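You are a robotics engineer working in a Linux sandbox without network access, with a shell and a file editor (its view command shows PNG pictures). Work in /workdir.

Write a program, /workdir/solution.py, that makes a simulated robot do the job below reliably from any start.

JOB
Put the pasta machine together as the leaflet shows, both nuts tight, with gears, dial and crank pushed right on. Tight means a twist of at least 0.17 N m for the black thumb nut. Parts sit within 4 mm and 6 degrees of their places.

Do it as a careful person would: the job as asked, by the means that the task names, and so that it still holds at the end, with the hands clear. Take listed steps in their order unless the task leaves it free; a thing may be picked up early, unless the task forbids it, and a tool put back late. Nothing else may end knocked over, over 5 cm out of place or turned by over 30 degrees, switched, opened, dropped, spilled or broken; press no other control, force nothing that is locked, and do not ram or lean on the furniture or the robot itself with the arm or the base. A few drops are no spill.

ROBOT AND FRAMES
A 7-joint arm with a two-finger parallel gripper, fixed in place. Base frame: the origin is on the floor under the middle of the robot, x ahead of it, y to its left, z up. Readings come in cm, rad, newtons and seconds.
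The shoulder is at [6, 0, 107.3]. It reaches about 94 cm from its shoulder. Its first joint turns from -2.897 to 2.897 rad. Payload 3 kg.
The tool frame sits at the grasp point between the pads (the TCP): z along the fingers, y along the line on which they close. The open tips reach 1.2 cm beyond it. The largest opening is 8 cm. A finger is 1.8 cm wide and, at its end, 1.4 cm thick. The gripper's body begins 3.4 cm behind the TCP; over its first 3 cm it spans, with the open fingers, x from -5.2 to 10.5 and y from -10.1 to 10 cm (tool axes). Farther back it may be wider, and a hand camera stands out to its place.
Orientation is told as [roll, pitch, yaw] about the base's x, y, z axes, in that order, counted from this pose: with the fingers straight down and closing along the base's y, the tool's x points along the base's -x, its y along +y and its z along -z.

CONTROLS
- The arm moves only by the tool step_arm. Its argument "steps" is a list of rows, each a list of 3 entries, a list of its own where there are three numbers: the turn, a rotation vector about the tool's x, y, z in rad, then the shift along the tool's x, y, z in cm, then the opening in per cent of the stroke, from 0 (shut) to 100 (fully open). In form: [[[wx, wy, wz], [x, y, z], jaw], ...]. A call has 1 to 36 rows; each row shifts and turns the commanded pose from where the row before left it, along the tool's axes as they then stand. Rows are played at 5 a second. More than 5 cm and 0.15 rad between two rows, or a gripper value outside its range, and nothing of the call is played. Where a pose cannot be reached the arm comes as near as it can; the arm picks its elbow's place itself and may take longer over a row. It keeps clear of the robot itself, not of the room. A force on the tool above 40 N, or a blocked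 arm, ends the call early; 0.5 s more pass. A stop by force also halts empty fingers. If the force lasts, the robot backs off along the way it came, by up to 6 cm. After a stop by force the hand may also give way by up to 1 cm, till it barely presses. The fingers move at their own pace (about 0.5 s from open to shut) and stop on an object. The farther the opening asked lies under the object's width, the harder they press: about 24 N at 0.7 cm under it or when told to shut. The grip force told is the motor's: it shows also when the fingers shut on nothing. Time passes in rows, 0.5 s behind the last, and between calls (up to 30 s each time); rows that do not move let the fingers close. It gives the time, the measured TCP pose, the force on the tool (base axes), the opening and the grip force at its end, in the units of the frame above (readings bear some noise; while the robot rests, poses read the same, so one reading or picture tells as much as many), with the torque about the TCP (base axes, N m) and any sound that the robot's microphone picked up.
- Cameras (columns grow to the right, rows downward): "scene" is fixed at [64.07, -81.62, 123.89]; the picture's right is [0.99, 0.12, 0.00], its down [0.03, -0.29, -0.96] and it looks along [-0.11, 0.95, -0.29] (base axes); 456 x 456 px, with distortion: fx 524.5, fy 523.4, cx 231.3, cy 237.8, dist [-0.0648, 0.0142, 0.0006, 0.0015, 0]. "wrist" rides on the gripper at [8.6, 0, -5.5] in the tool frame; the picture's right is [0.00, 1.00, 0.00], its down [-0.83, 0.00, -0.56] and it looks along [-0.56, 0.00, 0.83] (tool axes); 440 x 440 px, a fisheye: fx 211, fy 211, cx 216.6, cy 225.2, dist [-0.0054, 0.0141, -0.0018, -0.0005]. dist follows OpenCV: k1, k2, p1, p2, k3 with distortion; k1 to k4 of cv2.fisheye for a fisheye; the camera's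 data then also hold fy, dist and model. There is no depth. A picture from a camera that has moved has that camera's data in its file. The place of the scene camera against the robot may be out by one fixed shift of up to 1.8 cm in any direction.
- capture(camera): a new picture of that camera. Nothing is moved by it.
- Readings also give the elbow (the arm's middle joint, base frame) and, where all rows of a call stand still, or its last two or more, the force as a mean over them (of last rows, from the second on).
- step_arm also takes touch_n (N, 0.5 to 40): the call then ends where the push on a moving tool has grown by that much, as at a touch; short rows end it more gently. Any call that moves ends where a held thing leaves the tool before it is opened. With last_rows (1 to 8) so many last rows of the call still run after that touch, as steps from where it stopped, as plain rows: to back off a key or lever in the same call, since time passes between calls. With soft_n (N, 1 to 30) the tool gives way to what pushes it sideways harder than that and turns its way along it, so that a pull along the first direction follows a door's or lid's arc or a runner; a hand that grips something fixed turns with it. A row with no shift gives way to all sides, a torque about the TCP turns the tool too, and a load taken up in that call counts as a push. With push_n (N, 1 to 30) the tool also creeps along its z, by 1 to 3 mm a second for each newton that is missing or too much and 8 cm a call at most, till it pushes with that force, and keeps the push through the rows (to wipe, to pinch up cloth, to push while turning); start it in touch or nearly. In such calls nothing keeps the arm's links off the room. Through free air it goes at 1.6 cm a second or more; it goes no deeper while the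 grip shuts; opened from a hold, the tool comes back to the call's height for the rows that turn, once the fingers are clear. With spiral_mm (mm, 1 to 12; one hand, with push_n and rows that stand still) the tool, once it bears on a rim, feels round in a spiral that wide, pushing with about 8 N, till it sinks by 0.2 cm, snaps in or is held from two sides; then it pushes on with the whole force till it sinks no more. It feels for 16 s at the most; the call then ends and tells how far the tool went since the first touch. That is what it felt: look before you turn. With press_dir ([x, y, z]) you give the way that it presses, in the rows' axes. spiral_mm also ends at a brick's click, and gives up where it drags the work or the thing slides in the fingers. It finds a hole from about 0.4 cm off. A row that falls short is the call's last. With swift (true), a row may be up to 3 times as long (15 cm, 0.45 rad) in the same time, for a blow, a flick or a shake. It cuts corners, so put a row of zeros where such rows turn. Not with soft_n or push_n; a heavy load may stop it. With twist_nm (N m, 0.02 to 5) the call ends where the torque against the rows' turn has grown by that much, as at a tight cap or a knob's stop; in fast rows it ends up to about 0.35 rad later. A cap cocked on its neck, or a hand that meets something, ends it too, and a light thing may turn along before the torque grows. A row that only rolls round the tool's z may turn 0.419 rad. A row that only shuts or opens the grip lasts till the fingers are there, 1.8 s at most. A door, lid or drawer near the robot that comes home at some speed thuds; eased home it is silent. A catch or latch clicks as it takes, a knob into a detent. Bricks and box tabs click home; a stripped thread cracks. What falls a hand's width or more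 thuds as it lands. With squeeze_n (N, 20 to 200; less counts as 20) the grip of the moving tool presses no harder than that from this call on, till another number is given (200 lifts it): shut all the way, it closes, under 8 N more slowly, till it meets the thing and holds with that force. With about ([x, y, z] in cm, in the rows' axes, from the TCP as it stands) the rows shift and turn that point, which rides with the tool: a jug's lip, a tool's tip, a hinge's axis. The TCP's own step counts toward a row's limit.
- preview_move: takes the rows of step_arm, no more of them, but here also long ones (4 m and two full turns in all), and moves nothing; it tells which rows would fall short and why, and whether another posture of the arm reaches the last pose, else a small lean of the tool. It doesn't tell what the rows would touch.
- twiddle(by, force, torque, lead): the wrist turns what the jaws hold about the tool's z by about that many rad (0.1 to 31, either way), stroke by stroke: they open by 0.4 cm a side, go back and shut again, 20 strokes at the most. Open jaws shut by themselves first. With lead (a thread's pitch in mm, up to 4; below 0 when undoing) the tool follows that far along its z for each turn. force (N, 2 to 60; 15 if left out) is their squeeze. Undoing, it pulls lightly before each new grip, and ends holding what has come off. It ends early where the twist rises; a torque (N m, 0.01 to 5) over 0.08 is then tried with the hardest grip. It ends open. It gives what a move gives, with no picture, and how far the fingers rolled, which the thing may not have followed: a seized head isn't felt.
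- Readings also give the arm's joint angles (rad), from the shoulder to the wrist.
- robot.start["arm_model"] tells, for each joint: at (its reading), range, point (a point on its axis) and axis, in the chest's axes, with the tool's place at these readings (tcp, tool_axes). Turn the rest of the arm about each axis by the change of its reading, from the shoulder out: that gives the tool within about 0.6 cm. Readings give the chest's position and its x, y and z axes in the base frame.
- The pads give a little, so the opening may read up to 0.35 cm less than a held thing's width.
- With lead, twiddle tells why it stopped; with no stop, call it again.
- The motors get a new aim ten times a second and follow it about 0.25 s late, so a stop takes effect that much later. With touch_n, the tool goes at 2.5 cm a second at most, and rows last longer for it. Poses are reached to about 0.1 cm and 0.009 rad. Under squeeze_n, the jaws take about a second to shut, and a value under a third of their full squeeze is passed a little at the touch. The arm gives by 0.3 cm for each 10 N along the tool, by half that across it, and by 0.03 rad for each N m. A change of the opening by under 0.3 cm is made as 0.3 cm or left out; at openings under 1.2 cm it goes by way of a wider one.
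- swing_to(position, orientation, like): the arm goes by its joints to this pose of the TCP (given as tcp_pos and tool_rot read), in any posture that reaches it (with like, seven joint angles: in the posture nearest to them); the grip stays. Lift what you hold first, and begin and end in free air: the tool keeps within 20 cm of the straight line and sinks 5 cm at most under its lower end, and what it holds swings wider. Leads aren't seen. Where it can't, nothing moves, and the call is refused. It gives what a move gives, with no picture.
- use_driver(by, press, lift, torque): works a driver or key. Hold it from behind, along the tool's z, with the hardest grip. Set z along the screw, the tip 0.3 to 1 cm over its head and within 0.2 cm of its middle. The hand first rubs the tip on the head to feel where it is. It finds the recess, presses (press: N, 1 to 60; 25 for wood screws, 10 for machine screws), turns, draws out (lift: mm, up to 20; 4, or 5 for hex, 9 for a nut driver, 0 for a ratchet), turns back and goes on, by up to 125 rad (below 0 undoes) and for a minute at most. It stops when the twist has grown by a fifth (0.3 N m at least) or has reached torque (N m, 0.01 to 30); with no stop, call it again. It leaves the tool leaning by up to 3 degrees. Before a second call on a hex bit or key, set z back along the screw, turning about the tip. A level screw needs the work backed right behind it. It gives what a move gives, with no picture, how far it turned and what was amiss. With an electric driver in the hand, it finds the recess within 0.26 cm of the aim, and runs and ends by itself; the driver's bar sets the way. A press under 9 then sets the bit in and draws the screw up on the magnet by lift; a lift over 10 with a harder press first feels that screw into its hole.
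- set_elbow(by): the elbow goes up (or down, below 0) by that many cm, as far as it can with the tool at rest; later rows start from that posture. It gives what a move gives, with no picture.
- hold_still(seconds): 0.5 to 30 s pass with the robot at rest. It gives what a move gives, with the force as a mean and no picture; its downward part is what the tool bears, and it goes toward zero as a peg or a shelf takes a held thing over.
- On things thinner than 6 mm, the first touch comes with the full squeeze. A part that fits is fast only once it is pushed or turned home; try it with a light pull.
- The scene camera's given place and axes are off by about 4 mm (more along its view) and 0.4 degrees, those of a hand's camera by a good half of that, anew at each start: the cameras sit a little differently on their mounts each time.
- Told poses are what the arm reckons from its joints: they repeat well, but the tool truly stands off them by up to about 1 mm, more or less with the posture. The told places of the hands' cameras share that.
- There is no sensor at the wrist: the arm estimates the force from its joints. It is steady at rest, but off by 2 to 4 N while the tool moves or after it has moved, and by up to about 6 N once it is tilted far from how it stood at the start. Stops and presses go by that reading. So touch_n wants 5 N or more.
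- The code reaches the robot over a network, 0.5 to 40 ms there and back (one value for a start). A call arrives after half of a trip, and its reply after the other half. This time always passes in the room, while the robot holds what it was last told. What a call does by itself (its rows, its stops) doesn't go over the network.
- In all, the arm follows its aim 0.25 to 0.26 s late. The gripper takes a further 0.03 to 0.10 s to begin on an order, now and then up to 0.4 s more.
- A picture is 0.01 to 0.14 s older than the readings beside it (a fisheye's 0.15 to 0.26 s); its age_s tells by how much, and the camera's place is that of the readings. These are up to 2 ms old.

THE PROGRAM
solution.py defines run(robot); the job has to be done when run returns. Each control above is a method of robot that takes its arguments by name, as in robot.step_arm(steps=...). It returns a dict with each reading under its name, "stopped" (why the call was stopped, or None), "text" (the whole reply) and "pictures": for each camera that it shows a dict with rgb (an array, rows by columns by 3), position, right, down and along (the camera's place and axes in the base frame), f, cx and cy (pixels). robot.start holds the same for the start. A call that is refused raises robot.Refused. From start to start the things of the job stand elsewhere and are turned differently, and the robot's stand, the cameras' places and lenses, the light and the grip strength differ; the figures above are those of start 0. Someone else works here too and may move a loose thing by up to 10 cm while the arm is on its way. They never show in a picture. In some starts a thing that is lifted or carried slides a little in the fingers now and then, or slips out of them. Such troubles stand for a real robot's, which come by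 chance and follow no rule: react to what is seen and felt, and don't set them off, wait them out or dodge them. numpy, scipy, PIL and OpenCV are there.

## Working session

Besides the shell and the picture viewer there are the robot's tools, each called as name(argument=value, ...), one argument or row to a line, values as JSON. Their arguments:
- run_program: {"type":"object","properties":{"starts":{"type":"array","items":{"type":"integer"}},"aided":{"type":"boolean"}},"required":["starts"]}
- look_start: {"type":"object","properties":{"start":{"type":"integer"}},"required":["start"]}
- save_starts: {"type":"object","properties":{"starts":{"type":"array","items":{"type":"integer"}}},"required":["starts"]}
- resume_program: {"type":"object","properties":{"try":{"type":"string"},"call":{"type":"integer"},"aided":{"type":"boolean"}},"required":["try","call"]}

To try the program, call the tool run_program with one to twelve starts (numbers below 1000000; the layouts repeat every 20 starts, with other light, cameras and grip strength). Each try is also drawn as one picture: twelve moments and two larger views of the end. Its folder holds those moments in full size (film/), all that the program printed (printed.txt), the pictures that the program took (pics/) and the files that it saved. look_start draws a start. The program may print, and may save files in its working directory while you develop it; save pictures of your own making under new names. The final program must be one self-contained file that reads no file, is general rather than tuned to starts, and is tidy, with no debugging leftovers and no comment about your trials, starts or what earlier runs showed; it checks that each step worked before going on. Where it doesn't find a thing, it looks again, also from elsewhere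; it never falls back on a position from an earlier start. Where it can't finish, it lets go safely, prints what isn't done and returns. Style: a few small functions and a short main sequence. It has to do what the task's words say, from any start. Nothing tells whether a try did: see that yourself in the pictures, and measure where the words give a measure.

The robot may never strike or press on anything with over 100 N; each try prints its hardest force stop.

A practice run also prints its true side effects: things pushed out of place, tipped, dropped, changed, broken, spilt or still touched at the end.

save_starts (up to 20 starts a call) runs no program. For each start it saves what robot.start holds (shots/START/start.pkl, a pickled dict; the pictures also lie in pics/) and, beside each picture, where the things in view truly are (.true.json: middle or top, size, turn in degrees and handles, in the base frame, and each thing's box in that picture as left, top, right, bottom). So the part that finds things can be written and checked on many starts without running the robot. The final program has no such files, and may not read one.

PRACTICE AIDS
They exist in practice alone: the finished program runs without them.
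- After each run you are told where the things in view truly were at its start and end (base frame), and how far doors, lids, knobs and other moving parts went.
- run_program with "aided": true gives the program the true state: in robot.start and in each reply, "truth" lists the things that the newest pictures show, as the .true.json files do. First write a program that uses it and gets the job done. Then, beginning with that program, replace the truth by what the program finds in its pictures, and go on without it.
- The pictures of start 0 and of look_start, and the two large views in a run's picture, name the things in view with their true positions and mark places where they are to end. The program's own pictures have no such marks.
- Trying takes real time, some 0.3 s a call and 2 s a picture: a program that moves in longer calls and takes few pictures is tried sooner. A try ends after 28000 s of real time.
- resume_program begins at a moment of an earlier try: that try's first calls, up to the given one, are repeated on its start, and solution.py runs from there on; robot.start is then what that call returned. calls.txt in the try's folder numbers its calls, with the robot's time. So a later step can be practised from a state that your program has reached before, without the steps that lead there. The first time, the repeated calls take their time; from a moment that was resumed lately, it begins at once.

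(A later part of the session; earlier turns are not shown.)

```bash
cd /workdir; cat src/c_see.py src/d_find.py
```

```text
# ---------------------------------------------------------------- seeing

MOUNT = pose((8.567, 0, -5.46), np.array([[0, 1, 0], unit(np.array([-0.827, 0, -0.562])),
                                          unit(np.array([-0.562, 0, 0.827]))]).T)


def ramp(value, zero, one):
    return np.clip((value - zero) / (one - zero), 0, 1)


class View:
    """A picture of the wrist camera, with the poses of the tool and the camera."""

    def __init__(self, picture, width, mount):
        self.rgb = picture["rgb"].astype(np.float32)
        self.focal = np.array([picture["f"], picture["fy"]])
        self.middle = np.array([picture["cx"], picture["cy"]])
        self.bend = np.r_[picture["dist"][::-1], 1]
        axes = Rotation.from_matrix(np.transpose([picture["right"], picture["down"], picture["along"]]))
        self.tool = pose(picture["position"], axes.as_matrix()) @ inv(MOUNT)
        self.camera = self.tool @ mount
        self.hand = Thing(Kind("hand", "", hand(round(max(0, width - 0.1), 1), False)), self.tool)

    @property
    def eye(self):
        return self.camera[:3, 3]

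    def project(self, points):
        local = (points - self.eye) @ self.camera[:3, :3]
        angle = np.arctan2(norm(local[..., :2], axis=-1), local[..., 2])
        return unit(local[..., :2]) * (angle * np.polyval(self.bend, angle ** 2))[..., None] * self.focal + self.middle

    @cached_property
    def colours(self):
        """For each colour how surely each pixel has it, judged against the wood in the picture."""
        rgb = cv2.GaussianBlur(self.rgb, (0, 0), 0.6) + 3
        red, green, blue = rgb.transpose(2, 0, 1)
        wood = (red > 1.6 * blue) & (green > 0.55 * red) & (green > 1.2 * blue) & (red > 90)
        lit = wood & (red > 0.65 * np.percentile(red[wood], 95)) if wood.any() else ~wood
        red, green, blue = np.log(rgb / np.median(rgb[lit], 0)).transpose(2, 0, 1)
        greenish, bluish = green - red, blue - green
        neutral = ramp(greenish, -0.3, -0.1) * ramp(greenish, 0.55, 0.4)
        grey, black = ramp(bluish, 0.1, 0.25) * neutral, ramp(bluish - red, 0.6, 0.9) * neutral
        return {"red": ramp(greenish, -0.1, -0.35) * ramp(bluish, -0.3, -0.1), "blue": ramp(greenish, 0.35, 0.55),
                "black": np.maximum(black, 0.6 * grey * ramp(red, 0, -0.2)), "grey": grey * ramp(red, -0.9, -0.6),
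                "white": grey * ramp(red, -0.45, -0.2), "brass": ramp(bluish, -0.15, -0.4),
                "yellow": ramp(1.5 * greenish - bluish, 0.12, 0.3), "plain": np.maximum(black, grey), "light": rgb.mean(-1),
                "wood": ramp(abs(bluish - 0.05), 0.25, 0.15) * neutral * ramp(red, -0.8, -0.6)}

    def sample(self, pixels, colour=None):
        image = self.colours[colour] if colour else self.rgb
        return cv2.remap(image, pixels.astype(np.float32), None, cv2.INTER_CUBIC)

    def covers(self, pixels):
        return (norm(pixels - self.middle, axis=-1) < 218) & (np.abs(pixels - 220).max(-1) < 214)

    def sees(self, points, others):
        """Which points are in the picture and not behind the hand or other things."""
        keep = self.covers(self.project(points))
        sights = points - self.eye
        for other in [self.hand, *others]:
            offset = other.place - self.eye
            miss = offset - sights * np.clip(sights @ offset / dot(sights, sights), 0, 1)[:, None]
            near, back = keep & (norm(miss, axis=1) < other.shape.radius), inv(other.pose)
            if near.any():
                keep[near] = ~other.shape.hides(apply(back, self.eye), apply(back, points[near]))
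        return keep

    def outline(self, shape, place, others):
        points, tangents, rim = shape.outline(apply(inv(place), self.eye))
        keep = self.sees(apply(place, points), others)
        return points[keep], tangents[keep], rim[keep]

    def edges(self, points, tangents, reach):
        """Pixel offsets to the picture's nearest edges, their change with each point, and their weights."""
        pixels = self.project(points)
        along = unit(self.project(points + 0.05 * tangents) - pixels)
        across = along[:, ::-1] * (1, -1)
        slopes = np.stack([dot(self.project(points + axis / 1000) - pixels, across) for axis in (X, Y, Z)], 1) * 1000
        steps = np.arange(-round(3 * reach) - 2, round(3 * reach) + 3) / 2
        profile = sum(self.sample((pixels + k * along)[:, None] + steps[:, None] * across[:, None]) for k in (-1, 0, 1))
        change = norm(profile[:, 2:] - profile[:, :-2], axis=2) / 3
        before, peak, after, steps = change[:, :-2], change[:, 1:-1], change[:, 2:], steps[2:-2]
        merit = ((peak >= before) & (peak > after)) * np.sqrt(peak) * np.exp(-(steps / reach) ** 2)
        best = np.arange(len(merit)), merit.argmax(1)
        before, peak, after = before[best], peak[best], after[best]
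        offsets = steps[best[1]] + np.clip((before - after) / np.minimum(before - 2 * peak + after, -1e-6), -1, 1) / 4
        return offsets, slopes, (merit[best] > 0) * peak ** 2 / (peak ** 2 + 144) / (1 + (2.5 * offsets / reach) ** 2) ** 2


def outlines(views, shape, place, others):
    pairs = [(view, view.outline(shape, place, others)) for view in views]
    return [(view, outline) for view, outline in pairs if len(outline[0]) > 8]


def edge_terms(view, outline, place, reach, *bases):
    """Edge offsets and weights of a placed outline, with their change under a small motion in each basis."""
    points = apply(place, outline[0])
    offsets, slopes, weights = view.edges(points, outline[1] @ place[:3, :3].T, reach)
    columns = [part @ basis[:3, :3] for basis in bases for part in (slopes, np.cross(points - basis[:3, 3], slopes))]
    return np.hstack(columns), offsets, weights


def solve(terms, stiffness, drift):
    """One weighted least-squares step, held back toward zero drift."""
    change, offsets, weights = (np.concatenate(each) for each in zip(*terms))
    weighted = change.T * weights / 3
    return np.linalg.solve(weighted @ change + np.diag(stiffness), weighted @ offsets - stiffness * drift)


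def fit(shape, start, views, others, spread, reach=0.5, basis=None):
    """Lays a shape's edges on the pictures. Returns its pose and the share of its silhouette that is seen.

    The spread is how far the start may be off: three shifts and three turns, in the basis.
    """
    basis = pose(start[:3, 3]) if basis is None else basis
    place, drift, seen = start, np.zeros(6), []
    for step, share in enumerate(np.linspace(1, 0, 8)):
        seen = seen if step % 4 else outlines(views, shape, place, others)
        if not seen:
            return start, 0.0
        pixels = [reach * view.focal[0] / norm(view.eye - start[:3, 3]) for view, _ in seen]
        terms = [edge_terms(view, outline, place, 1.5 * max(1, far / 1.5) ** share, basis)
                 for (view, outline), far in zip(seen, pixels)]
        drift += solve(terms, np.array(spread, float) ** -2, drift)
        place = basis @ turn(drift[3:], drift[:3]) @ inv(basis) @ start
    rims = np.concatenate([outline[2] for _, outline in seen])
    change, _, weights = (np.concatenate(each)[rims] for each in zip(*terms))
    facing = unit(change[:, :3] @ basis[:2, :3].T)
    return place, np.trace(np.linalg.solve(facing.T @ facing + 2 * np.eye(2), facing.T * (weights > 0.12) @ facing)) / 2


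def refit(thing, views, others, spread, slides, basis=None):
    """Follows a thing that may have moved: fits it from where it was and from slides off that, while they help."""
    basis = thing.pose if basis is None else basis
    thing.pose, thing.score = fit(thing.shape, thing.pose, views, others, spread, 0.3, basis)
    for _ in range(5):
        results = []
        for slide in [sign * move for move in np.diag(slides) if move.any() for sign in (1, -1)]:
            start = basis @ turn(slide[3:], slide[:3]) @ inv(basis) @ thing.pose
            place, score = fit(thing.shape, start, views, others, np.maximum(spread, abs(slide) / 2), 0.4, basis)
            results.append((score - (0.12 if slide[3:].any() else 0.07), score, place))
        merit, score, place = max(results, key=lambda result: result[0])
        if merit < thing.score:
            break
        thing.pose, thing.score = place, score


def calibrate(place, views):
    """Finds the frame's pose and the camera's true mount together. Returns how well each view agrees, and the two."""
    mount = MOUNT
    for reach in np.geomspace(18, 1.5, 30):
        for view in views:
            view.camera = view.tool @ mount
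        terms = [edge_terms(view, outline, place, reach, place, view.camera)
                 for view, outline in outlines(views, FRAME.shape, place, [])]
        error = inv(MOUNT) @ mount
        drift = np.r_[0, 0, place[2, 3] - TABLE, tipping(Z, place[:3, 2]) @ place[:3, :3], -error[:3, 3], -rotvec(error)]
        step = solve(terms, np.array([2, 2, 0.1, 0.003, 0.003, 0.2, 0.3, 0.3, 0.45] + [0.007] * 3) ** -2, drift)
        place, mount = place @ turn(step[3:6], step[:3]), mount @ turn(-step[9:], -step[6:9])
    return [fit(FRAME.shape, place, [view], [], [1e-3] * 6, 0.1)[1] for view in views], place, mount


# ---------------------------------------------------------------- finding

CELL = 0.25


class Chart:
    """The colours of a square of the table from above, blended from views; near views count most."""

    def __init__(self, views, centre, half, floor=TABLE):
        steps = np.arange(-half, half, CELL)
        self.views, self.floor = views, floor
        self.grid = np.stack(np.meshgrid(centre[0] + steps, centre[1] + steps, floor + 2), -1)[:, :, 0]
        self.pixels = [view.project(self.grid) for view in views]
        rays = [self.grid - view.eye for view in views]
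        weights = np.array([view.covers(pixels) * (unit(ray) @ view.tool[:3, 2] > 0.4) * (30 / norm(ray, axis=-1)) ** 8
                            for view, pixels, ray in zip(views, self.pixels, rays)], np.float32)
        self.weights = weights / (weights.sum(0) + 1e-6)

    def __getitem__(self, colour):
        return sum(weight * view.sample(pixels, colour)
                   for view, pixels, weight in zip(self.views, self.pixels, self.weights))

    @cached_property
    def on_table(self):
        """Which cells lie within the outline of the wood."""
        wood = cv2.morphologyEx((self["wood"] > 0.5).astype(np.uint8), cv2.MORPH_OPEN, np.ones((9, 9)))
        patches = cv2.findContours(wood, cv2.RETR_EXTERNAL, cv2.CHAIN_APPROX_SIMPLE)[0]
        large = [patch for patch in patches if cv2.contourArea(patch) > max(map(cv2.contourArea, patches)) / 8]
        return cv2.fillConvexPoly(wood, cv2.convexHull(np.vstack(large)), 1) if large else wood + 1


def footprint(pieces, corner, size):
    """Convex pieces as seen from above, in a square of cells that begins at the corner."""
    inside = np.zeros((size, size), np.uint8)
    for piece in pieces:
        cv2.fillConvexPoly(inside, cv2.convexHull(((piece[:, :2] - corner) / CELL * 16).astype(np.int32)), 1, shift=4)
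    return inside


def template(shape, attitude):
    """A filter that answers to a shape's footprint in one colour, with other colours round it."""
    half = int(shape.radius / CELL) + 8
    inside = footprint([piece @ attitude[:3, :3].T for piece in shape.pieces], -half * CELL, 2 * half + 1)
    gap = cv2.distanceTransform(1 - inside, cv2.DIST_L2, 3) * CELL
    around = (gap > 0.5) & (gap < 1.4)
    return (inside / inside.sum() - around / around.sum()).astype(np.float32)


def resting(kind, up, heading, place):
    """The kind's pose on a level surface at the place."""
    attitude = turn(Z * heading) @ turn(tipping(up, Z))
    return pose(place - Z * apply(attitude, kind.shape.corners)[:, 2].min()) @ attitude


def levelled(thing):
    """A thing's pose, set exactly to rest if its small slant may be an error of sight."""
    slant = min((tipping(thing.pose[:3, :3] @ up, Z) for up in thing.kind.ups), key=norm)
    small = norm(np.cross(slant @ thing.pose[:3, :3], thing.shape.corners), axis=1).max() < 0.27
    return turn(slant * small, thing.place) @ pose(-thing.place) @ thing.pose


def guesses(kind, up, chart, others, count):
    """Yields the poses at which the kind's footprint matches the chart best."""
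    colours = chart[kind.colour]
    headings = np.linspace(0, 2 * np.pi, 8 * int(2 + kind.shape.radius), endpoint=False)
    matches = np.array([cv2.filter2D(colours, -1, template(kind.shape, resting(kind, up, heading, 0)))
                        for heading in headings])
    known = [apply(other.pose, piece) for other in others for piece in other.shape.pieces]
    taken = footprint([piece for piece in known if piece[:, 2].max() > chart.floor + 1.5], chart.grid[0, 0, :2], len(colours))
    merit = matches.max(0) * chart.on_table * (1 - 0.65 * cv2.dilate(taken, np.ones((3, 3))))
    while count and merit.max() > 0.15:
        peak = np.unravel_index(merit.argmax(), merit.shape)
        merit[norm(chart.grid - chart.grid[peak], axis=-1) < 2.5] = 0
        starts = [resting(kind, up, headings[matches[:, peak[0], peak[1]].argmax()] + extra, chart.grid[peak] + (lift - 2) * Z)
                  for extra in np.arange(0, 6.2, np.pi / 2 if kind.shape.radius < 3 else np.pi)
                  for lift in ([0] if kind is FRAME else [0.2, kind.base or 1.2])]
        if all(overlap(Thing(kind, starts[-1]), other) < 0.5 for other in others):
            count -= 1
            yield starts


def nearest(views, place, count=3):
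    seeing = [view for view in views if view.covers(view.project(place))]
    return sorted(seeing, key=lambda view: norm(view.eye - place))[:count]


def tint(thing, views, others):
    """The share of a thing's picture that has its colour."""
    points = apply(thing.pose, np.vstack([0.3 * piece.mean(0) + 0.7 * piece for piece in thing.shape.pieces]))
    shares = [view.sample(view.project(points)[None], thing.kind.colour)[0][view.sees(points, others)] for view in views]
    return np.concatenate([[0], *shares]).mean()


def overlap(one, two):
    """How deep two things reach into each other (negative: the gap between them)."""
    gap = norm(one.place - two.place) - one.shape.radius - two.shape.radius
    if gap > 1:
        return -gap
    return max(a.shape.depth(apply(inv(a.pose) @ b.pose, b.shape.skin)).max() for a, b in ((one, two), (two, one)))


def on_wood(thing, views):
    """The share of a ring round a thing that shows bare wood."""
    ring = apply(pose(np.r_[thing.place[:2], BOARD]), rod(Z, [0], thing.shape.radius + 1))
    return np.mean([view.sample(view.project(ring)[None], "wood") for view in views] or [0])


def examine(kind, start, views, others, facing):
    """Fits a part near a pose and scores it; it scores more the more it lies as it usually does."""
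    views, rise = nearest(views, start[:3, 3]), Thing(kind, start).bottom - TABLE - kind.base
    lean = 0.15 if kind.shape.radius < 5 else 0.02
    spread = [0.5, 0.5, 0.5, lean, lean, 0.15]
    if level := kind.base and abs(rise) < 0.25 and start[2, 2] > 0.999:
        start, spread[2:5] = pose(-rise * Z) @ start, (0.06, 0.004, 0.004)
    thing = Thing(kind, *fit(kind.shape, start, views, others, spread, 0.6))
    on_frame = any(other.kind is FRAME and norm((other.place - thing.place)[:2]) < 11 for other in others)
    thing.score *= min(1, 0.3 + 1.4 * tint(thing, views, others)) * min(1, 0.5 + 0.3 * on_frame + 1.5 * on_wood(thing, views))
    thing.score += 0.12 * level - max(0, TABLE - 0.2 - thing.bottom) - 0.02 * norm(tipping(thing.pose[2, :3], Z))
    thing.score -= 0.06 * (1 - thing.pose[:3, 0] @ facing) * (kind in LAID_OUT)
    return thing


def best(things):
    return max(things, key=lambda thing: thing.score)


def polish(thing, views, others, facing):
    """Fits again from poses round the thing's, for as long as that helps."""
    for step in (1.2, 0.5):
        for _ in range(3):
            moves = [move for way in (X, Y, Z, -X, -Y, -Z)
                     for move in (pose(step * way), turn(way * step / (1 + thing.shape.radius)))]
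            starts = [thing.pose] + [thing.pose @ move for move in moves]
            before, thing = thing.score, best([thing] + [examine(thing.kind, start, views, others, facing)
                                                         for start in starts])
            if thing.score < before + 0.04:
                break
    return thing


def apart(thing, others):
    return all(overlap(thing, other) < 0.15 and norm(thing.place - other.place) > 1.5 for other in others)


def winners(matches, count, views, others, facing):
    """Polishes the best matches and picks good ones that lie apart from each other and from all known things."""
    found, matches = [], sorted((thing for thing in matches if thing.score > 0.15), key=lambda thing: -thing.score)
    while len(found) < count and matches:
        rivals = [polish(thing, views, others + found, facing) for thing in matches[:4] if thing.score > matches[0].score - 0.25]
        good = [thing for thing in rivals if thing.score > 0.33 and apart(thing, others + found)]
        found += [best(good)] if good else []
        matches = [thing for thing in matches if apart(thing, found)] if good else matches[len(rivals):]
    return found


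def search(kind, chart, others, facing, count=1, hints=(), enough=1):
    """The best matches for a kind in the chart. While they are poor, it tries again from shifted guesses."""
    groups = [starts for up in kind.ups for starts in guesses(kind, up, chart, others, count + 3)] + [[hint] for hint in hints]
    found = []
    for shifts in ([0 * X], rod(Z, [0], 0.9)[::4]):
        matches = [best(examine(kind, pose(shift) @ start, chart.views, others, facing) for start, shift in product(starts, shifts))
                   for starts in groups]
        found = winners(found + matches, count, chart.views, others, facing)
        if sum(thing.score > 0.68 for thing in found) >= enough:
            break
    return found


def find_leaflet(chart, frame, parts):
    """The leaflet as an obstacle: a wall that leans back from the near edge of the largest white sheet."""
    local = apply(inv(frame.pose), chart.grid)
    paper = ((chart["white"] > 0.5) & (local[..., 1] > 10) & (abs(local[..., 0]) < 50)).astype(np.uint8)
    for part in parts:
        paper[norm(chart.grid - part.place, axis=-1) < part.shape.radius + 1.5] = 0
    sheets = cv2.findContours(cv2.morphologyEx(paper, cv2.MORPH_CLOSE, np.ones((5, 5))), cv2.RETR_EXTERNAL, 2)[0]
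    if not sheets or max(map(cv2.contourArea, sheets)) * CELL ** 2 < 250:
        return []
    columns, rows = cv2.approxPolyDP(cv2.convexHull(max(sheets, key=cv2.contourArea)), 6, True)[:, 0].T
    corners = chart.grid[rows, columns] * (1, 1, 0) + Z * TABLE
    a, b = max(zip(corners, np.roll(corners, -1, 0)), key=lambda edge: (edge[1] - edge[0]) @ frame.pose[:3, 0])
    wall = np.vstack([box(norm(b - a) / 2 + 1, (0, 25), (0, 0.1)), box(norm(b - a) / 2 + 1, (16, 25), (28, 29))])
    return [Thing(Kind("leaflet", "white", Solid(wall, spacing=0.5)),
                  turn(Z * np.arctan2(*(b - a)[1::-1]), (a + b) / 2))]


def find_spots(chart, things):
    """Bare, level places on the table between the things, at an easy reach; the best first."""
    disc = cv2.getStructuringElement(cv2.MORPH_ELLIPSE, (33, 33))
    light = cv2.GaussianBlur(np.log(chart["light"] + 10), (0, 0), 1)
    roughness = cv2.dilate(np.hypot(*np.gradient(light)), disc)
    bare = cv2.erode(cv2.GaussianBlur(chart["wood"], (0, 0), 2), disc)
    hull = ConvexHull(np.vstack([apply(thing.pose, thing.shape.corners) for thing in things])[:, :2])
    outside = (chart.grid[..., :2] @ hull.equations[:, :2].T + hull.equations[:, 2]).max(-1)
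    cost = 15 * roughness - bare + abs(norm(chart.grid[..., :2] - SHOULDER[:2], axis=-1) - 48) / 40 + 9 * (outside > 0)
    spots = []
    for _ in range(5):
        spots.append(chart.grid[np.unravel_index(cost.argmin(), cost.shape)] * (1, 1, 0) + TABLE * Z)
        cost[norm(chart.grid - spots[-1], axis=-1) < 7] = np.inf
    return spots
```

```bash
cd /workdir; cat src/e_arm.py src/f_plan.py
```

```text
# ---------------------------------------------------------------- moving

SHOULDER = np.array([6, 0, 107.3])
DOWN = pose(rotation=np.diag([-1.0, 1, -1]))
LOW = TABLE + 6             # above this the hand clears the loose parts
OVERHEAD = TABLE + 15.2     # and above this all things but the leaflet
TOUCH = 8


def polar(tool):
    """A tool pose as range, bearing, height, wrist roll and lean; straight lines in these suit the arm."""
    x, y, z = tool[:3, 3] - SHOULDER
    bearing, lean = np.arctan2(y, x), tipping(-Z, tool[:3, 2])
    heading = rotvec(turn(-lean) @ tool @ DOWN)[2]
    roll = (heading - bearing + 0.75 * np.pi) % (2 * np.pi) - 0.75 * np.pi
    return np.r_[np.hypot(x, y), bearing, z, roll, apply(turn(-Z * bearing), lean)]


def cartesian(values):
    span, bearing, z, roll = values[:4]
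    return turn(Z * bearing, SHOULDER) @ turn(values[4:], (span, 0, z)) @ turn(Z * roll) @ DOWN


def divided(poses, stride):
    """The path through the poses in steps that one row may take."""
    path = [poses[0]]
    for start, end in zip(poses, poses[1:]):
        move = inv(start) @ end
        shift, spin = move[:3, 3], rotvec(move)
        count = int(max(norm(shift) / stride, norm(spin) / 0.14)) + 1
        path += [start @ turn(spin * share, shift * share) for share in np.arange(1, count + 1) / count]
    return path


def safe_height(tool, points, hulls):
    """The lowest height of the tool at which its points are clear of the hulls; overhead if these are not known."""
    for bottom in np.linspace(LOW, OVERHEAD, 7):
        lift = max(0, bottom - apply(tool, points)[:, 2].min())
        if hulls and all(hull.depth(apply(tool, points) + lift * Z).max() < -2 for hull in hulls):
            break
    return tool[2, 3] + lift


class Arm:
    """Moves the tool and the fingers, and keeps the newest readings."""

    def __init__(self, robot):
        self.robot, self.mount, self.bias = robot, MOUNT, np.zeros(3)
        self.least = 0      # a narrower opening than this means that the held part is gone
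        self.read(robot.start)
        self.opening = self.width

    def read(self, reply, aim=None):
        """Takes in a reply. The aim is the commanded pose, which the tool misses by a little."""
        attitude = Rotation.from_euler("xyz", reply["tool_rot"]).as_matrix()
        self.tool = self.aim = pose(reply["tcp_pos"] + self.bias, attitude) @ DOWN
        self.reply, self.width = reply, reply["width"]
        if aim is not None and not reply["stopped"] and norm((miss := inv(aim) @ self.tool)[:3, 3]) < 0.35:
            self.aim = aim @ turn(rotvec(miss) / 4, miss[:3, 3] / 4)
        if self.least > max(0, self.width):
            self.least = 0
            raise Setback("the part has slipped out of the fingers")
        return reply["stopped"]

    def look(self):
        view = View(self.robot.capture(camera="wrist")["pictures"]["wrist"], self.width, self.mount)
        offset = view.tool[:3, 3] - self.tool[:3, 3]
        self.bias, self.tool, self.aim = self.bias + offset, view.tool, pose(offset) @ self.aim
        return view

    def follow(self, poses, stride=4.0, **options):
        """Moves through the poses and comes to rest. Returns why it was stopped, if it was."""
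        path = divided([self.aim, *poses, poses[-1], poses[-1]], stride)
        for first in range(0, len(path) - 1, 36):
            stretch = path[first:first + 37]
            moves = [inv(start) @ end for start, end in zip(stretch, stretch[1:])]
            rows = [[rotvec(move).tolist(), move[:3, 3].tolist(), min(100, self.opening / 0.08)] for move in moves]
            if stopped := self.read(self.robot.step_arm(steps=rows, **options), stretch[-1]):
                return stopped

    def screw(self, angle, torque):
        """Turns a nut between the fingers. Returns whether it came to bear the torque."""
        stopped = self.read(self.robot.twiddle(by=angle, force=30, torque=torque, lead=1))
        self.opening = self.width
        return "twist" in (stopped or "")

    def grope(self, direction):
        """Presses on lightly and feels round in a spiral till what it holds slips in."""
        self.follow([self.aim], push_n=8, spiral_mm=4, press_dir=(direction @ self.tool[:3, :3]).tolist())
        self.aim = self.tool

    def feel(self, goal, force=TOUCH, stride=1.0):
        """Moves straight on till it arrives or touches. Returns how far short it is."""
        self.follow([goal], stride, touch_n=force)
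        return norm(goal[:3, 3] - self.tool[:3, 3])

    def ease(self, goal, via=()):
        """Moves slowly on till it arrives or touches, and slower still at the end."""
        way = unit(goal[:3, 3] - self.aim[:3, 3])
        self.follow([*via, *(pose(-share * way) @ goal for share in np.arange(0.9, -0.01, -0.15))], 0.3, touch_n=TOUCH)

    def reach(self, goal):
        if self.feel(goal) > 0.4 and (self.reply["stopped"] or self.feel(goal) > 0.4):
            raise Setback("something is in the way")

    def shift(self, vector):
        return self.feel(pose(vector) @ self.aim, 25)

    def jaws(self, opening):
        self.opening = float(opening)
        self.follow([self.aim] * 3)

    def straighten(self, points):
        """Points down from high up, and undoes a twist of the upper arm, which would bring the first joint to its stop."""
        span, bearing, _, roll = polar(self.tool)[:4]
        upright = cartesian(np.r_[span, bearing, 0, roll, 0, 0, 0])
        upright[2, 3] = OVERHEAD + 5 - (points @ upright[2, :3]).min()
        self.cross(upright, points)
        like = [bearing, 0, 0, self.reply["joint angles"][3], 0, 1, -roll]
        with suppress(self.robot.Refused):
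            self.read(self.robot.swing_to(position=self.reply["tcp_pos"], orientation=self.reply["tool_rot"], like=like))

    def cross(self, goal, points, hulls=()):
        """Goes up and across till it is over the goal. Returns whether it got there."""
        start, end = polar(self.tool), polar(goal)
        size = abs(end - start) @ (1 / 4, 20, 1 / 4, 7.5, 7.5, 7.5, 7.5)
        arc = [cartesian(start + (end - start) * share) for share in np.linspace(0, 1, int(size / 1.3) + 2)]
        heights = maximum_filter1d([safe_height(tool, points, hulls) for tool in arc], 3)
        arc = [pose(Z * (height - tool[2, 3])) @ tool for height, tool in zip(heights, arc)]
        if stopped := self.follow(arc, 2.2 if hulls else 4):
            raise Setback(stopped)
        return norm(arc[-1][:3, 3] - self.tool[:3, 3]) < 1 and norm(rotvec(inv(arc[-1]) @ self.tool)) < 0.1

    def travel(self, goal, load=np.zeros((0, 3)), hulls=()):
        """Goes up, across and gently down to the goal. With a load it keeps slow, and as low as the hulls allow."""
        points = np.vstack([hand(round(max(self.width, self.opening), 1)).skin, load])
        if abs(self.reply["joint angles"][2]) > 0.7 or not self.cross(goal, points, hulls):
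            self.straighten(points)
            if not self.cross(goal, points):
                raise Setback("the arm can't get there")
        if norm(goal[:3, 3] - self.tool[:3, 3]) > 1:
            self.reach(goal)


# ---------------------------------------------------------------- choosing grips

TIGHT = 0.07    # the least free space that the hand may have


@dataclass(eq=False)
class Grip:
    tool: np.ndarray    # the tool's pose in the part's frame
    width: float
    cost: float


@dataclass
class Plan:
    grip: Grip
    start: np.ndarray   # the part's pose now, or a twin of it
    end: np.ndarray     # the part's pose when let go
    room: float         # the free space round the fingers at the start


def gripper(tool, width):
    return Thing(Kind("hand", "", hand(round(width, 1))), tool)


@lru_cache(None)
def grips(kind):
    """All ways to pinch a part without touching the rest of it."""
    found, part = [], Thing(kind, pose())
    for (point, across, width), spin, flip, bite in product(kind.pinches, spun(Y), HALF_TURN, (0.9, 0.6, 0.4)):
        tool = turn(tipping(Y, across), point) @ spin @ flip @ pose(Z * (bite - 1.2))
        unusual = 0.05 * norm(np.subtract(point, kind.pinches[0][0])) + 0.3 * (width != kind.pinches[0][2])
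        if overlap(gripper(tool, width + 0.3), part) < -TIGHT:
            found.append(Grip(tool, width, unusual + 1.2 * (0.9 - bite) ** 2))
    return found


def effort(tools):
    """How awkward tool poses are for the arm; endless where it can't take them or the camera would hang too low."""
    place, x, z = tools[..., :3, 3] - SHOULDER, tools[..., :3, 0], tools[..., :3, 2]
    outward = unit(place * (1, 1, 0))
    ahead = unit(outward - z * dot(outward, z)[..., None])
    wrist = place - 20.7 * z - 8.8 * ahead
    stretch, span = norm(wrist, axis=-1), norm(wrist[..., :2], axis=-1)
    dip = np.arctan2(-wrist[..., 2], span) + np.arccos(np.clip((stretch + 478 / stretch) / 78.6, -1, 1)) - 0.21
    bend = -np.sin(dip) * dot(z, outward) - np.cos(dip) * z[..., 2]
    roll = (np.arctan2(dot(np.cross(ahead, x), z), -dot(ahead, x)) + 0.75 * np.pi) % (2 * np.pi) - np.pi
    sideways, lean = abs(dot(z, np.cross(Z, outward))), np.arccos(np.clip(-z[..., 2], -1, 1))
    margin = np.min([(71.5 - stretch) / 6, (span - 18) / 10, (bend + 0.05 + 0.4 * sideways) / 0.3,
                     (2.8 - abs(roll) - 0.5 * sideways) / 0.6], 0)
    sighted = tools[..., 2, :3] @ MOUNT[:3, 3] > -2.6
    return np.where((margin > 0) & (lean < 1.15) & sighted, lean ** 2 + 0.6 * np.maximum(0, 1 - margin) ** 2, np.inf)


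def headroom(tools, width, floor):
    """How far the opened hand stays over the floor with its fingers, and over the boards with the rest."""
    corners = hand(round(width + 0.6, 1)).corners
    heights = tools[..., 2, :3] @ corners.T + tools[..., 2, 3:]
    return (heights - np.where(corners[:, 2] > -1, floor - 0.1, BOARD)).min(-1)


def room(tool, width, way, obstacles, floor):
    """The least free space round the opened hand at a pose, as it draws back, and along a way."""
    least = min(1, headroom(tool, width, floor))
    near = [other for other in obstacles if norm(other.place - tool[:3, 3]) < other.shape.radius + 18]
    for shift, other in product((0 * Z, -1.5 * tool[:3, 2], way / 2, way, -4 * tool[:3, 2]), near):
        if least > TIGHT:
            least = min(least, -overlap(gripper(pose(shift) @ tool, width + 0.6), other))
    return least


def cheapest(estimates, actual):
    """The lowest actual cost with its details, trying only options whose low estimate could win."""
    lowest = (np.inf,)
    for number in np.argsort(estimates):
        if estimates[number] >= lowest[0]:
            break
        lowest = min(lowest, actual(number), key=lambda option: option[0])
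    return lowest


def roomiest(grip, places, efforts, way, obstacles, floor):
    """Of the part's poses the one that is best to reach with a grip, with its cost and free space."""
    def actual(number):
        free = room(places[number] @ grip.tool, grip.width, way, obstacles, floor)
        return efforts[number] + (0.05 / free - 0.05 if free > TIGHT else np.inf), places[number], free
    return cheapest(efforts, actual)


def plan(part, ends, fees, way, obstacles):
    """The best grip that can both take the part and leave it at one of the end poses, or None."""
    options = grips(part.kind)
    starts, ends, floor = part.pose @ np.array(part.kind.twins), np.array(ends), min(BOARD, part.bottom)
    held = np.array([grip.tool for grip in options])[:, None]
    under_start, under_end = (np.array([headroom(places @ grip.tool, grip.width, height) for grip in options])
                              for places, height in ((starts, floor), (ends, TABLE)))
    taking = np.where(under_start > TIGHT, effort(starts @ held) + 0.4 * (under_start + floor < BOARD + 0.1), np.inf)
    leaving = np.where(under_end > TIGHT, effort(ends @ held) + fees, np.inf)

    def actual(number):
        grip = options[number]
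        take = roomiest(grip, starts, taking[number], 3 * Z, obstacles, floor)
        leave = roomiest(grip, ends, leaving[number], way, obstacles, TABLE) if take[0] < np.inf else take
        return (grip.cost + take[0] + leave[0], Plan(grip, take[1], leave[1], take[2])) if leave[0] < np.inf else leave

    choice = cheapest(taking.min(1) + leaving.min(1) + [grip.cost for grip in options], actual)
    return choice[1] if choice[0] < np.inf else None


def pusher(point, direction, gap, obstacles):
    """The best pose of the nearly shut hand whose tips touch a point from a direction, or None."""
    tips = box(0.9, gap / 2 + 1.4, [1.2])
    slant, side = tipping(-Z, direction), unit(np.cross(direction, Z + 0.01 * X))
    level = turn(Z * np.arctan2(side[1], side[0]))
    tools = []
    for share, sway, roll in product((0.17, 0.33, 0.5, 0.67), (0, -0.3, 0.3), spun(Z, 90)):
        tool = turn(slant * share) @ turn(np.cross(side, Z) * sway) @ level @ roll @ DOWN
        corners = apply(tool, tips)
        leading = corners[corners @ direction > (corners @ direction).max() - 0.01].mean(0)
        tools.append(pose(point - leading + 0.4 * (tool[:3, 2] - direction * (tool[:3, 2] @ direction))) @ tool)
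    efforts = effort(np.array(tools))

    def actual(number):
        free = room(tools[number], gap - 0.6, -2 * direction, obstacles, TABLE)
        return efforts[number] + (0.05 / free if free > TIGHT else np.inf), tools[number]

    choice = cheapest(efforts, actual)
    return choice[1] if choice[0] < np.inf else None
```

```bash
cd /workdir; cat src/g_steps.py src/h_job.py
```

```text
# ---------------------------------------------------------------- the leaflet's steps

@dataclass
class Step:
    kind: Kind
    seat: tuple                     # where the part belongs in the frame
    way: np.ndarray                 # from where it is let go to just clear of what it slides into
    drops: tuple = (0 * X,)         # where it may be let go, from its seat; fingers push it the rest of the way
    shove: tuple = ()               # the point of it that they push on, and the direction
    gap: float = 0                  # their opening, to pass a shaft
    slack: float = 0.3              # how far short of there a light push may leave it


def shaft_step(kind, x, y, back):
    """A part that is pushed onto a roller's shaft by its back."""
    out = np.sign(x) * X
    return Step(kind, (x, y, 7.42), 2.9 * out, [short * out for short in (0, 0.5, 1, 1.55)], (back * X, -out), 1.2, 0.5)


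STEPS = [
    Step(CATCHER, (0, 0, 1.2), 4.2 * Z, [-3.6 * Y], ((0, -5.6, 1.6), Y), slack=0.6),
    Step(WIPER, (0, 1.8, 4.9), 1.6 * Z), Step(WIPER, (0, -1.8, 4.9), 1.6 * Z),
    Step(LOWER, (-7.8, 0, 6.25), 5.3 * Z), Step(LOWER, (7.8, 0, 6.25), 5.3 * Z),
    Step(ROLLER, (0, -1.35, 7.42), 1.4 * Z), Step(ROLLER, (0, 1.35, 7.42), 1.4 * Z, [0 * Z, 0.55 * Z, 0.85 * Z]),
    Step(UPPER, (-7.8, 0, 8.75), 2.8 * Z), Step(UPPER, (7.8, 0, 8.75), 2.8 * Z),
    Step(COVER, (0, 0, 10.31), 2.4 * Z),
    *(Step(NUT, stud + 11.3 * Z, 1.9 * Z, shove=(0.8 * Z, -Z), slack=0.9) for stud in STUDS),
    Step(HOPPER, (0, 0, 11.7), 1.1 * Z),
    shaft_step(GEAR, 9.55, 1.35, 1.1), shaft_step(GEAR, 9.55, -1.35, 1.1),
    shaft_step(DIAL, -10.07, 1.35, -1.4), shaft_step(CRANK, -12.5, -1.35, 0.1),
]


# ---------------------------------------------------------------- looking round

def viewpoint(eye, heading, pitch=0):
    """The tool pose that puts the camera at the eye, as nearly as the arm's reach allows."""
    attitude = turn(Z * heading) @ turn(Y * pitch) @ DOWN
    values = polar(pose(eye - apply(attitude, MOUNT[:3, 3])) @ attitude)
    values[0], values[3] = np.clip(values[0], 32, 74), np.clip(values[3], -1.8, 3.4)
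    return cartesian(values)


def bearing(place):
    return np.arctan2(*(place - SHOULDER)[1::-1])


class Bench:
    """What is known of the things on the table."""

    def __init__(self, robot):
        self.arm = Arm(robot)
        self.frame, self.level, self.tours = None, TABLE, 0
        self.mounted, self.loose, self.stands, self.leaflet = [], [], [], []
        self.homes = []     # the parts as they lay when taken from the table
        self.spots = []     # bare places on the table
        self.misses = []    # the kinds and places that were reached for in vain

    def others(self, *parts):
        return [thing for thing in [self.frame, *self.mounted, *self.loose] if thing not in parts]

    def obstacles(self, part):
        return self.others(part) + self.stands + self.leaflet

    def glance(self, eye, heading, pitch=0):
        self.arm.opening = 8
        self.arm.travel(viewpoint(eye, heading, pitch))
        return self.arm.look()

    def frame_glance(self, eye, heading, pitch=0):
        return self.glance(apply(self.frame.pose, eye), rotvec(self.frame.pose)[2] + heading * DEGREE, pitch)

    def frame_views(self, x):
        return [self.frame_glance((x, -12, 22.5), 90), self.frame_glance((x + np.copysign(8, x), 0, 22.5), 90)]

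    def sight_frame(self):
        """Looks round till it sees the frame. Returns its rough place."""
        views = [self.arm.look()]
        for heading in (0, 0.9, -0.9, 0.45, -0.45, None):
            for frame in search(FRAME, Chart(views, SHOULDER + 30 * X, 65), [], 0 * X):
                return frame.place
            if heading is not None:
                views.append(self.glance(apply(turn(Z * heading, SHOULDER), (32, 0, 5)), heading))
        raise Setback("the frame is not in sight")

    def seek_frame(self, place):
        """Finds the frame near a place, its front toward the robot. Returns its pose and the views."""
        outward = unit((place - SHOULDER) * (1, 1, 0))
        views = [self.glance(place + 32 * Z - back * outward, bearing(place)) for back in (16, 4)]
        for frame in search(FRAME, Chart(views, place, 24), [], 0 * X):
            heading = rotvec(frame.pose)[2] + np.pi * (frame.pose[:3, 1] @ outward < 0)
            return turn(Z * heading, np.r_[frame.place[:2], self.level]), views
        raise Setback("the frame is not in sight")

    def find_frame(self):
        """Finds the frame, and on it the camera's true mount."""
        place, views = self.seek_frame(self.sight_frame())
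        self.frame = Thing(FRAME, place)
        views += [self.frame_glance((-3, -1, 25), 20, 0.35), self.frame_glance((0, -16, 21), 90, -0.45),
                  self.frame_glance((3, 0, 25), 180, 0.35)]
        results = [calibrate(place @ pose((x, y, 0)), views) for x, y in ((0, 0), (0.5, 0.5), (-0.5, -0.5))]
        scores, place, mount = max(results, key=lambda result: sum(result[0]))
        if min(scores) < max(0.35, 0.7 * max(scores)):
            raise Setback("the frame has moved")
        self.frame.pose, self.arm.mount, self.level = place, mount, place[2, 3]

    def shift_frame(self, place):
        for thing in [*self.mounted, self.frame]:
            thing.pose = place @ inv(self.frame.pose) @ thing.pose

    def refit_frame(self, views, *hiding):
        frame = Thing(FRAME, turn(Z * rotvec(self.frame.pose)[2], np.r_[self.frame.place[:2], self.level]))
        refit(frame, views, self.mounted + list(hiding), [0.1, 0.1, 0.01, 1e-4, 1e-4, 0.01], [0.4, 0.4, 0, 0, 0, 0.04])
        self.frame.score = frame.score
        if frame.score < 0.35:
            raise Setback("the frame is not where it was")
        self.shift_frame(frame.pose)

    def check_frame(self):
        """Makes sure of the frame's place, and follows it if it has been moved."""
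        try:
            self.refit_frame(self.frame_views(0))
        except Setback:
            self.shift_frame(self.seek_frame(self.frame.place)[0])
            self.refit_frame(self.frame_views(0))

    def doubt(self, part):
        """How often a part has been reached for in vain at this place."""
        return sum(kind is part.kind and norm(place - part.place) < 2 for kind, place in self.misses)

    def search_frame(self, kind, views, others):
        """Good matches for a kind in or on the frame."""
        charts = [Chart(views, self.frame.place, 16, TABLE + height) for height in (2, 4.5, 7.5, 10)]
        return [thing for chart in charts for thing in search(kind, chart, others, self.frame.pose[:3, 0], enough=0)
                if thing.score > 0.55]

    def tour(self):
        """Looks the table over, each time from other places. Returns the chart."""
        places = [(x, -20) for x in (0, -21, -42)] + [(x, 3) for x in (-42, -21, 0, 21, 42)] + [(42, -20), (21, -20)]
        aside, ahead = [(0, 0), (10, -9), (-10, 6), (5, -4)][self.tours % 4]
        views = [self.frame_glance((x + aside, y + ahead, 28 - 4 * bool(self.tours)), 90) for x, y in places]
        self.tours += 1
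        return Chart(views, self.frame.place, 60)

    def take_stock(self, chart):
        """Finds all the parts, the leaflet and the bare places in a chart."""
        self.loose, self.leaflet = [], []
        for stock in (LAID_OUT, STREWN):
            for kind, count in stock.items():
                self.loose += search(kind, chart, self.others() + self.leaflet, self.frame.pose[:3, 0], count, enough=count)
            self.leaflet = self.leaflet or find_leaflet(chart, self.frame, self.loose)
        self.stands = [Thing(Kind(f"{part.kind.name} stand", "", Solid(*part.kind.fixture)), part.pose)
                       for part in self.loose if part.kind.fixture]
        self.spots = find_spots(Chart(chart.views, self.frame.place, 60, TABLE - 1.6), self.others())

    def survey(self):
        self.take_stock(self.tour())

    def seek(self, kind):
        """Looks anew for the loose parts of a kind; places where they were reached for in vain count less."""
        chart, self.loose = self.tour(), [part for part in self.loose if part.kind is not kind]
        wanted = {**LAID_OUT, **STREWN}[kind] - sum(part.kind is kind for part in self.mounted)
        others = self.others() + self.leaflet * (kind in STREWN)
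        found = search(kind, chart, others, self.frame.pose[:3, 0], wanted + bool(self.misses), enough=wanted)
        if sum(part.score > 0.6 and not self.doubt(part) for part in found) < wanted:
            found += self.search_frame(kind, chart.views, others)
        for part in sorted(found, key=lambda part: 0.12 * self.doubt(part) - part.score):
            if wanted and apart(part, self.loose):
                self.loose.append(part)
                wanted -= 1

    def locate(self, part):
        """Looks closely for a part round where it was last seen. Returns the views."""
        heading, others = bearing(part.place), self.others(part) + self.leaflet * (part.kind in STREWN)
        views = [self.glance(apply(turn(Z * heading, part.place * (1, 1, 0)), (back, side, TABLE + 22.5)), heading)
                 for back, side in ((-13, -7), (-3, 7))]
        found = search(part.kind, Chart(views, part.place, 13 + part.shape.radius), others, self.frame.pose[:3, 0],
                       hints=[part.pose])
        if norm(part.place[:2] - self.frame.place[:2]) < 16 and not any(thing.score > 0.6 for thing in found):
            found += self.search_frame(part.kind, views, others)
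        if not found or best(found).score < 0.45:
            self.loose.remove(part)
            raise Setback(f"the {part.kind.name} is not where it was")
        part.pose, part.score = levelled(best(found)), best(found).score
        return views

    def inspect(self, part, step):
        """Looks closely at a part on the frame. Returns the views."""
        views, local = self.frame_views(step.seat[0]), inv(self.frame.pose) @ part.pose
        self.refit_frame(views, part)
        part.pose = self.frame.pose @ local
        if part.kind is CRANK:
            starts = [part.pose @ pose(back * X) @ spin for back in (0, -0.5) for spin in spun(X, 10)]
            part.pose = max((fit(part.shape, start, views, self.others(part), [0.2] * 4 + [0.04] * 2) for start in starts),
                            key=lambda result: result[1])[0]
        refit(part, views, self.others(part), [0.1] * 3 + [0.01] * 3, [0.4] * 3 + [0.5 / part.shape.radius] * 3,
              pose(part.place, self.frame.pose[:3, :3]))
        part.score *= min(1, 0.3 + 2 * tint(part, views, self.others(part)))
        return views

    def offset(self, part, step):
        """How far a part is from its seat, in the frame's axes."""
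        return apply(inv(self.frame.pose), part.place) - step.seat
```

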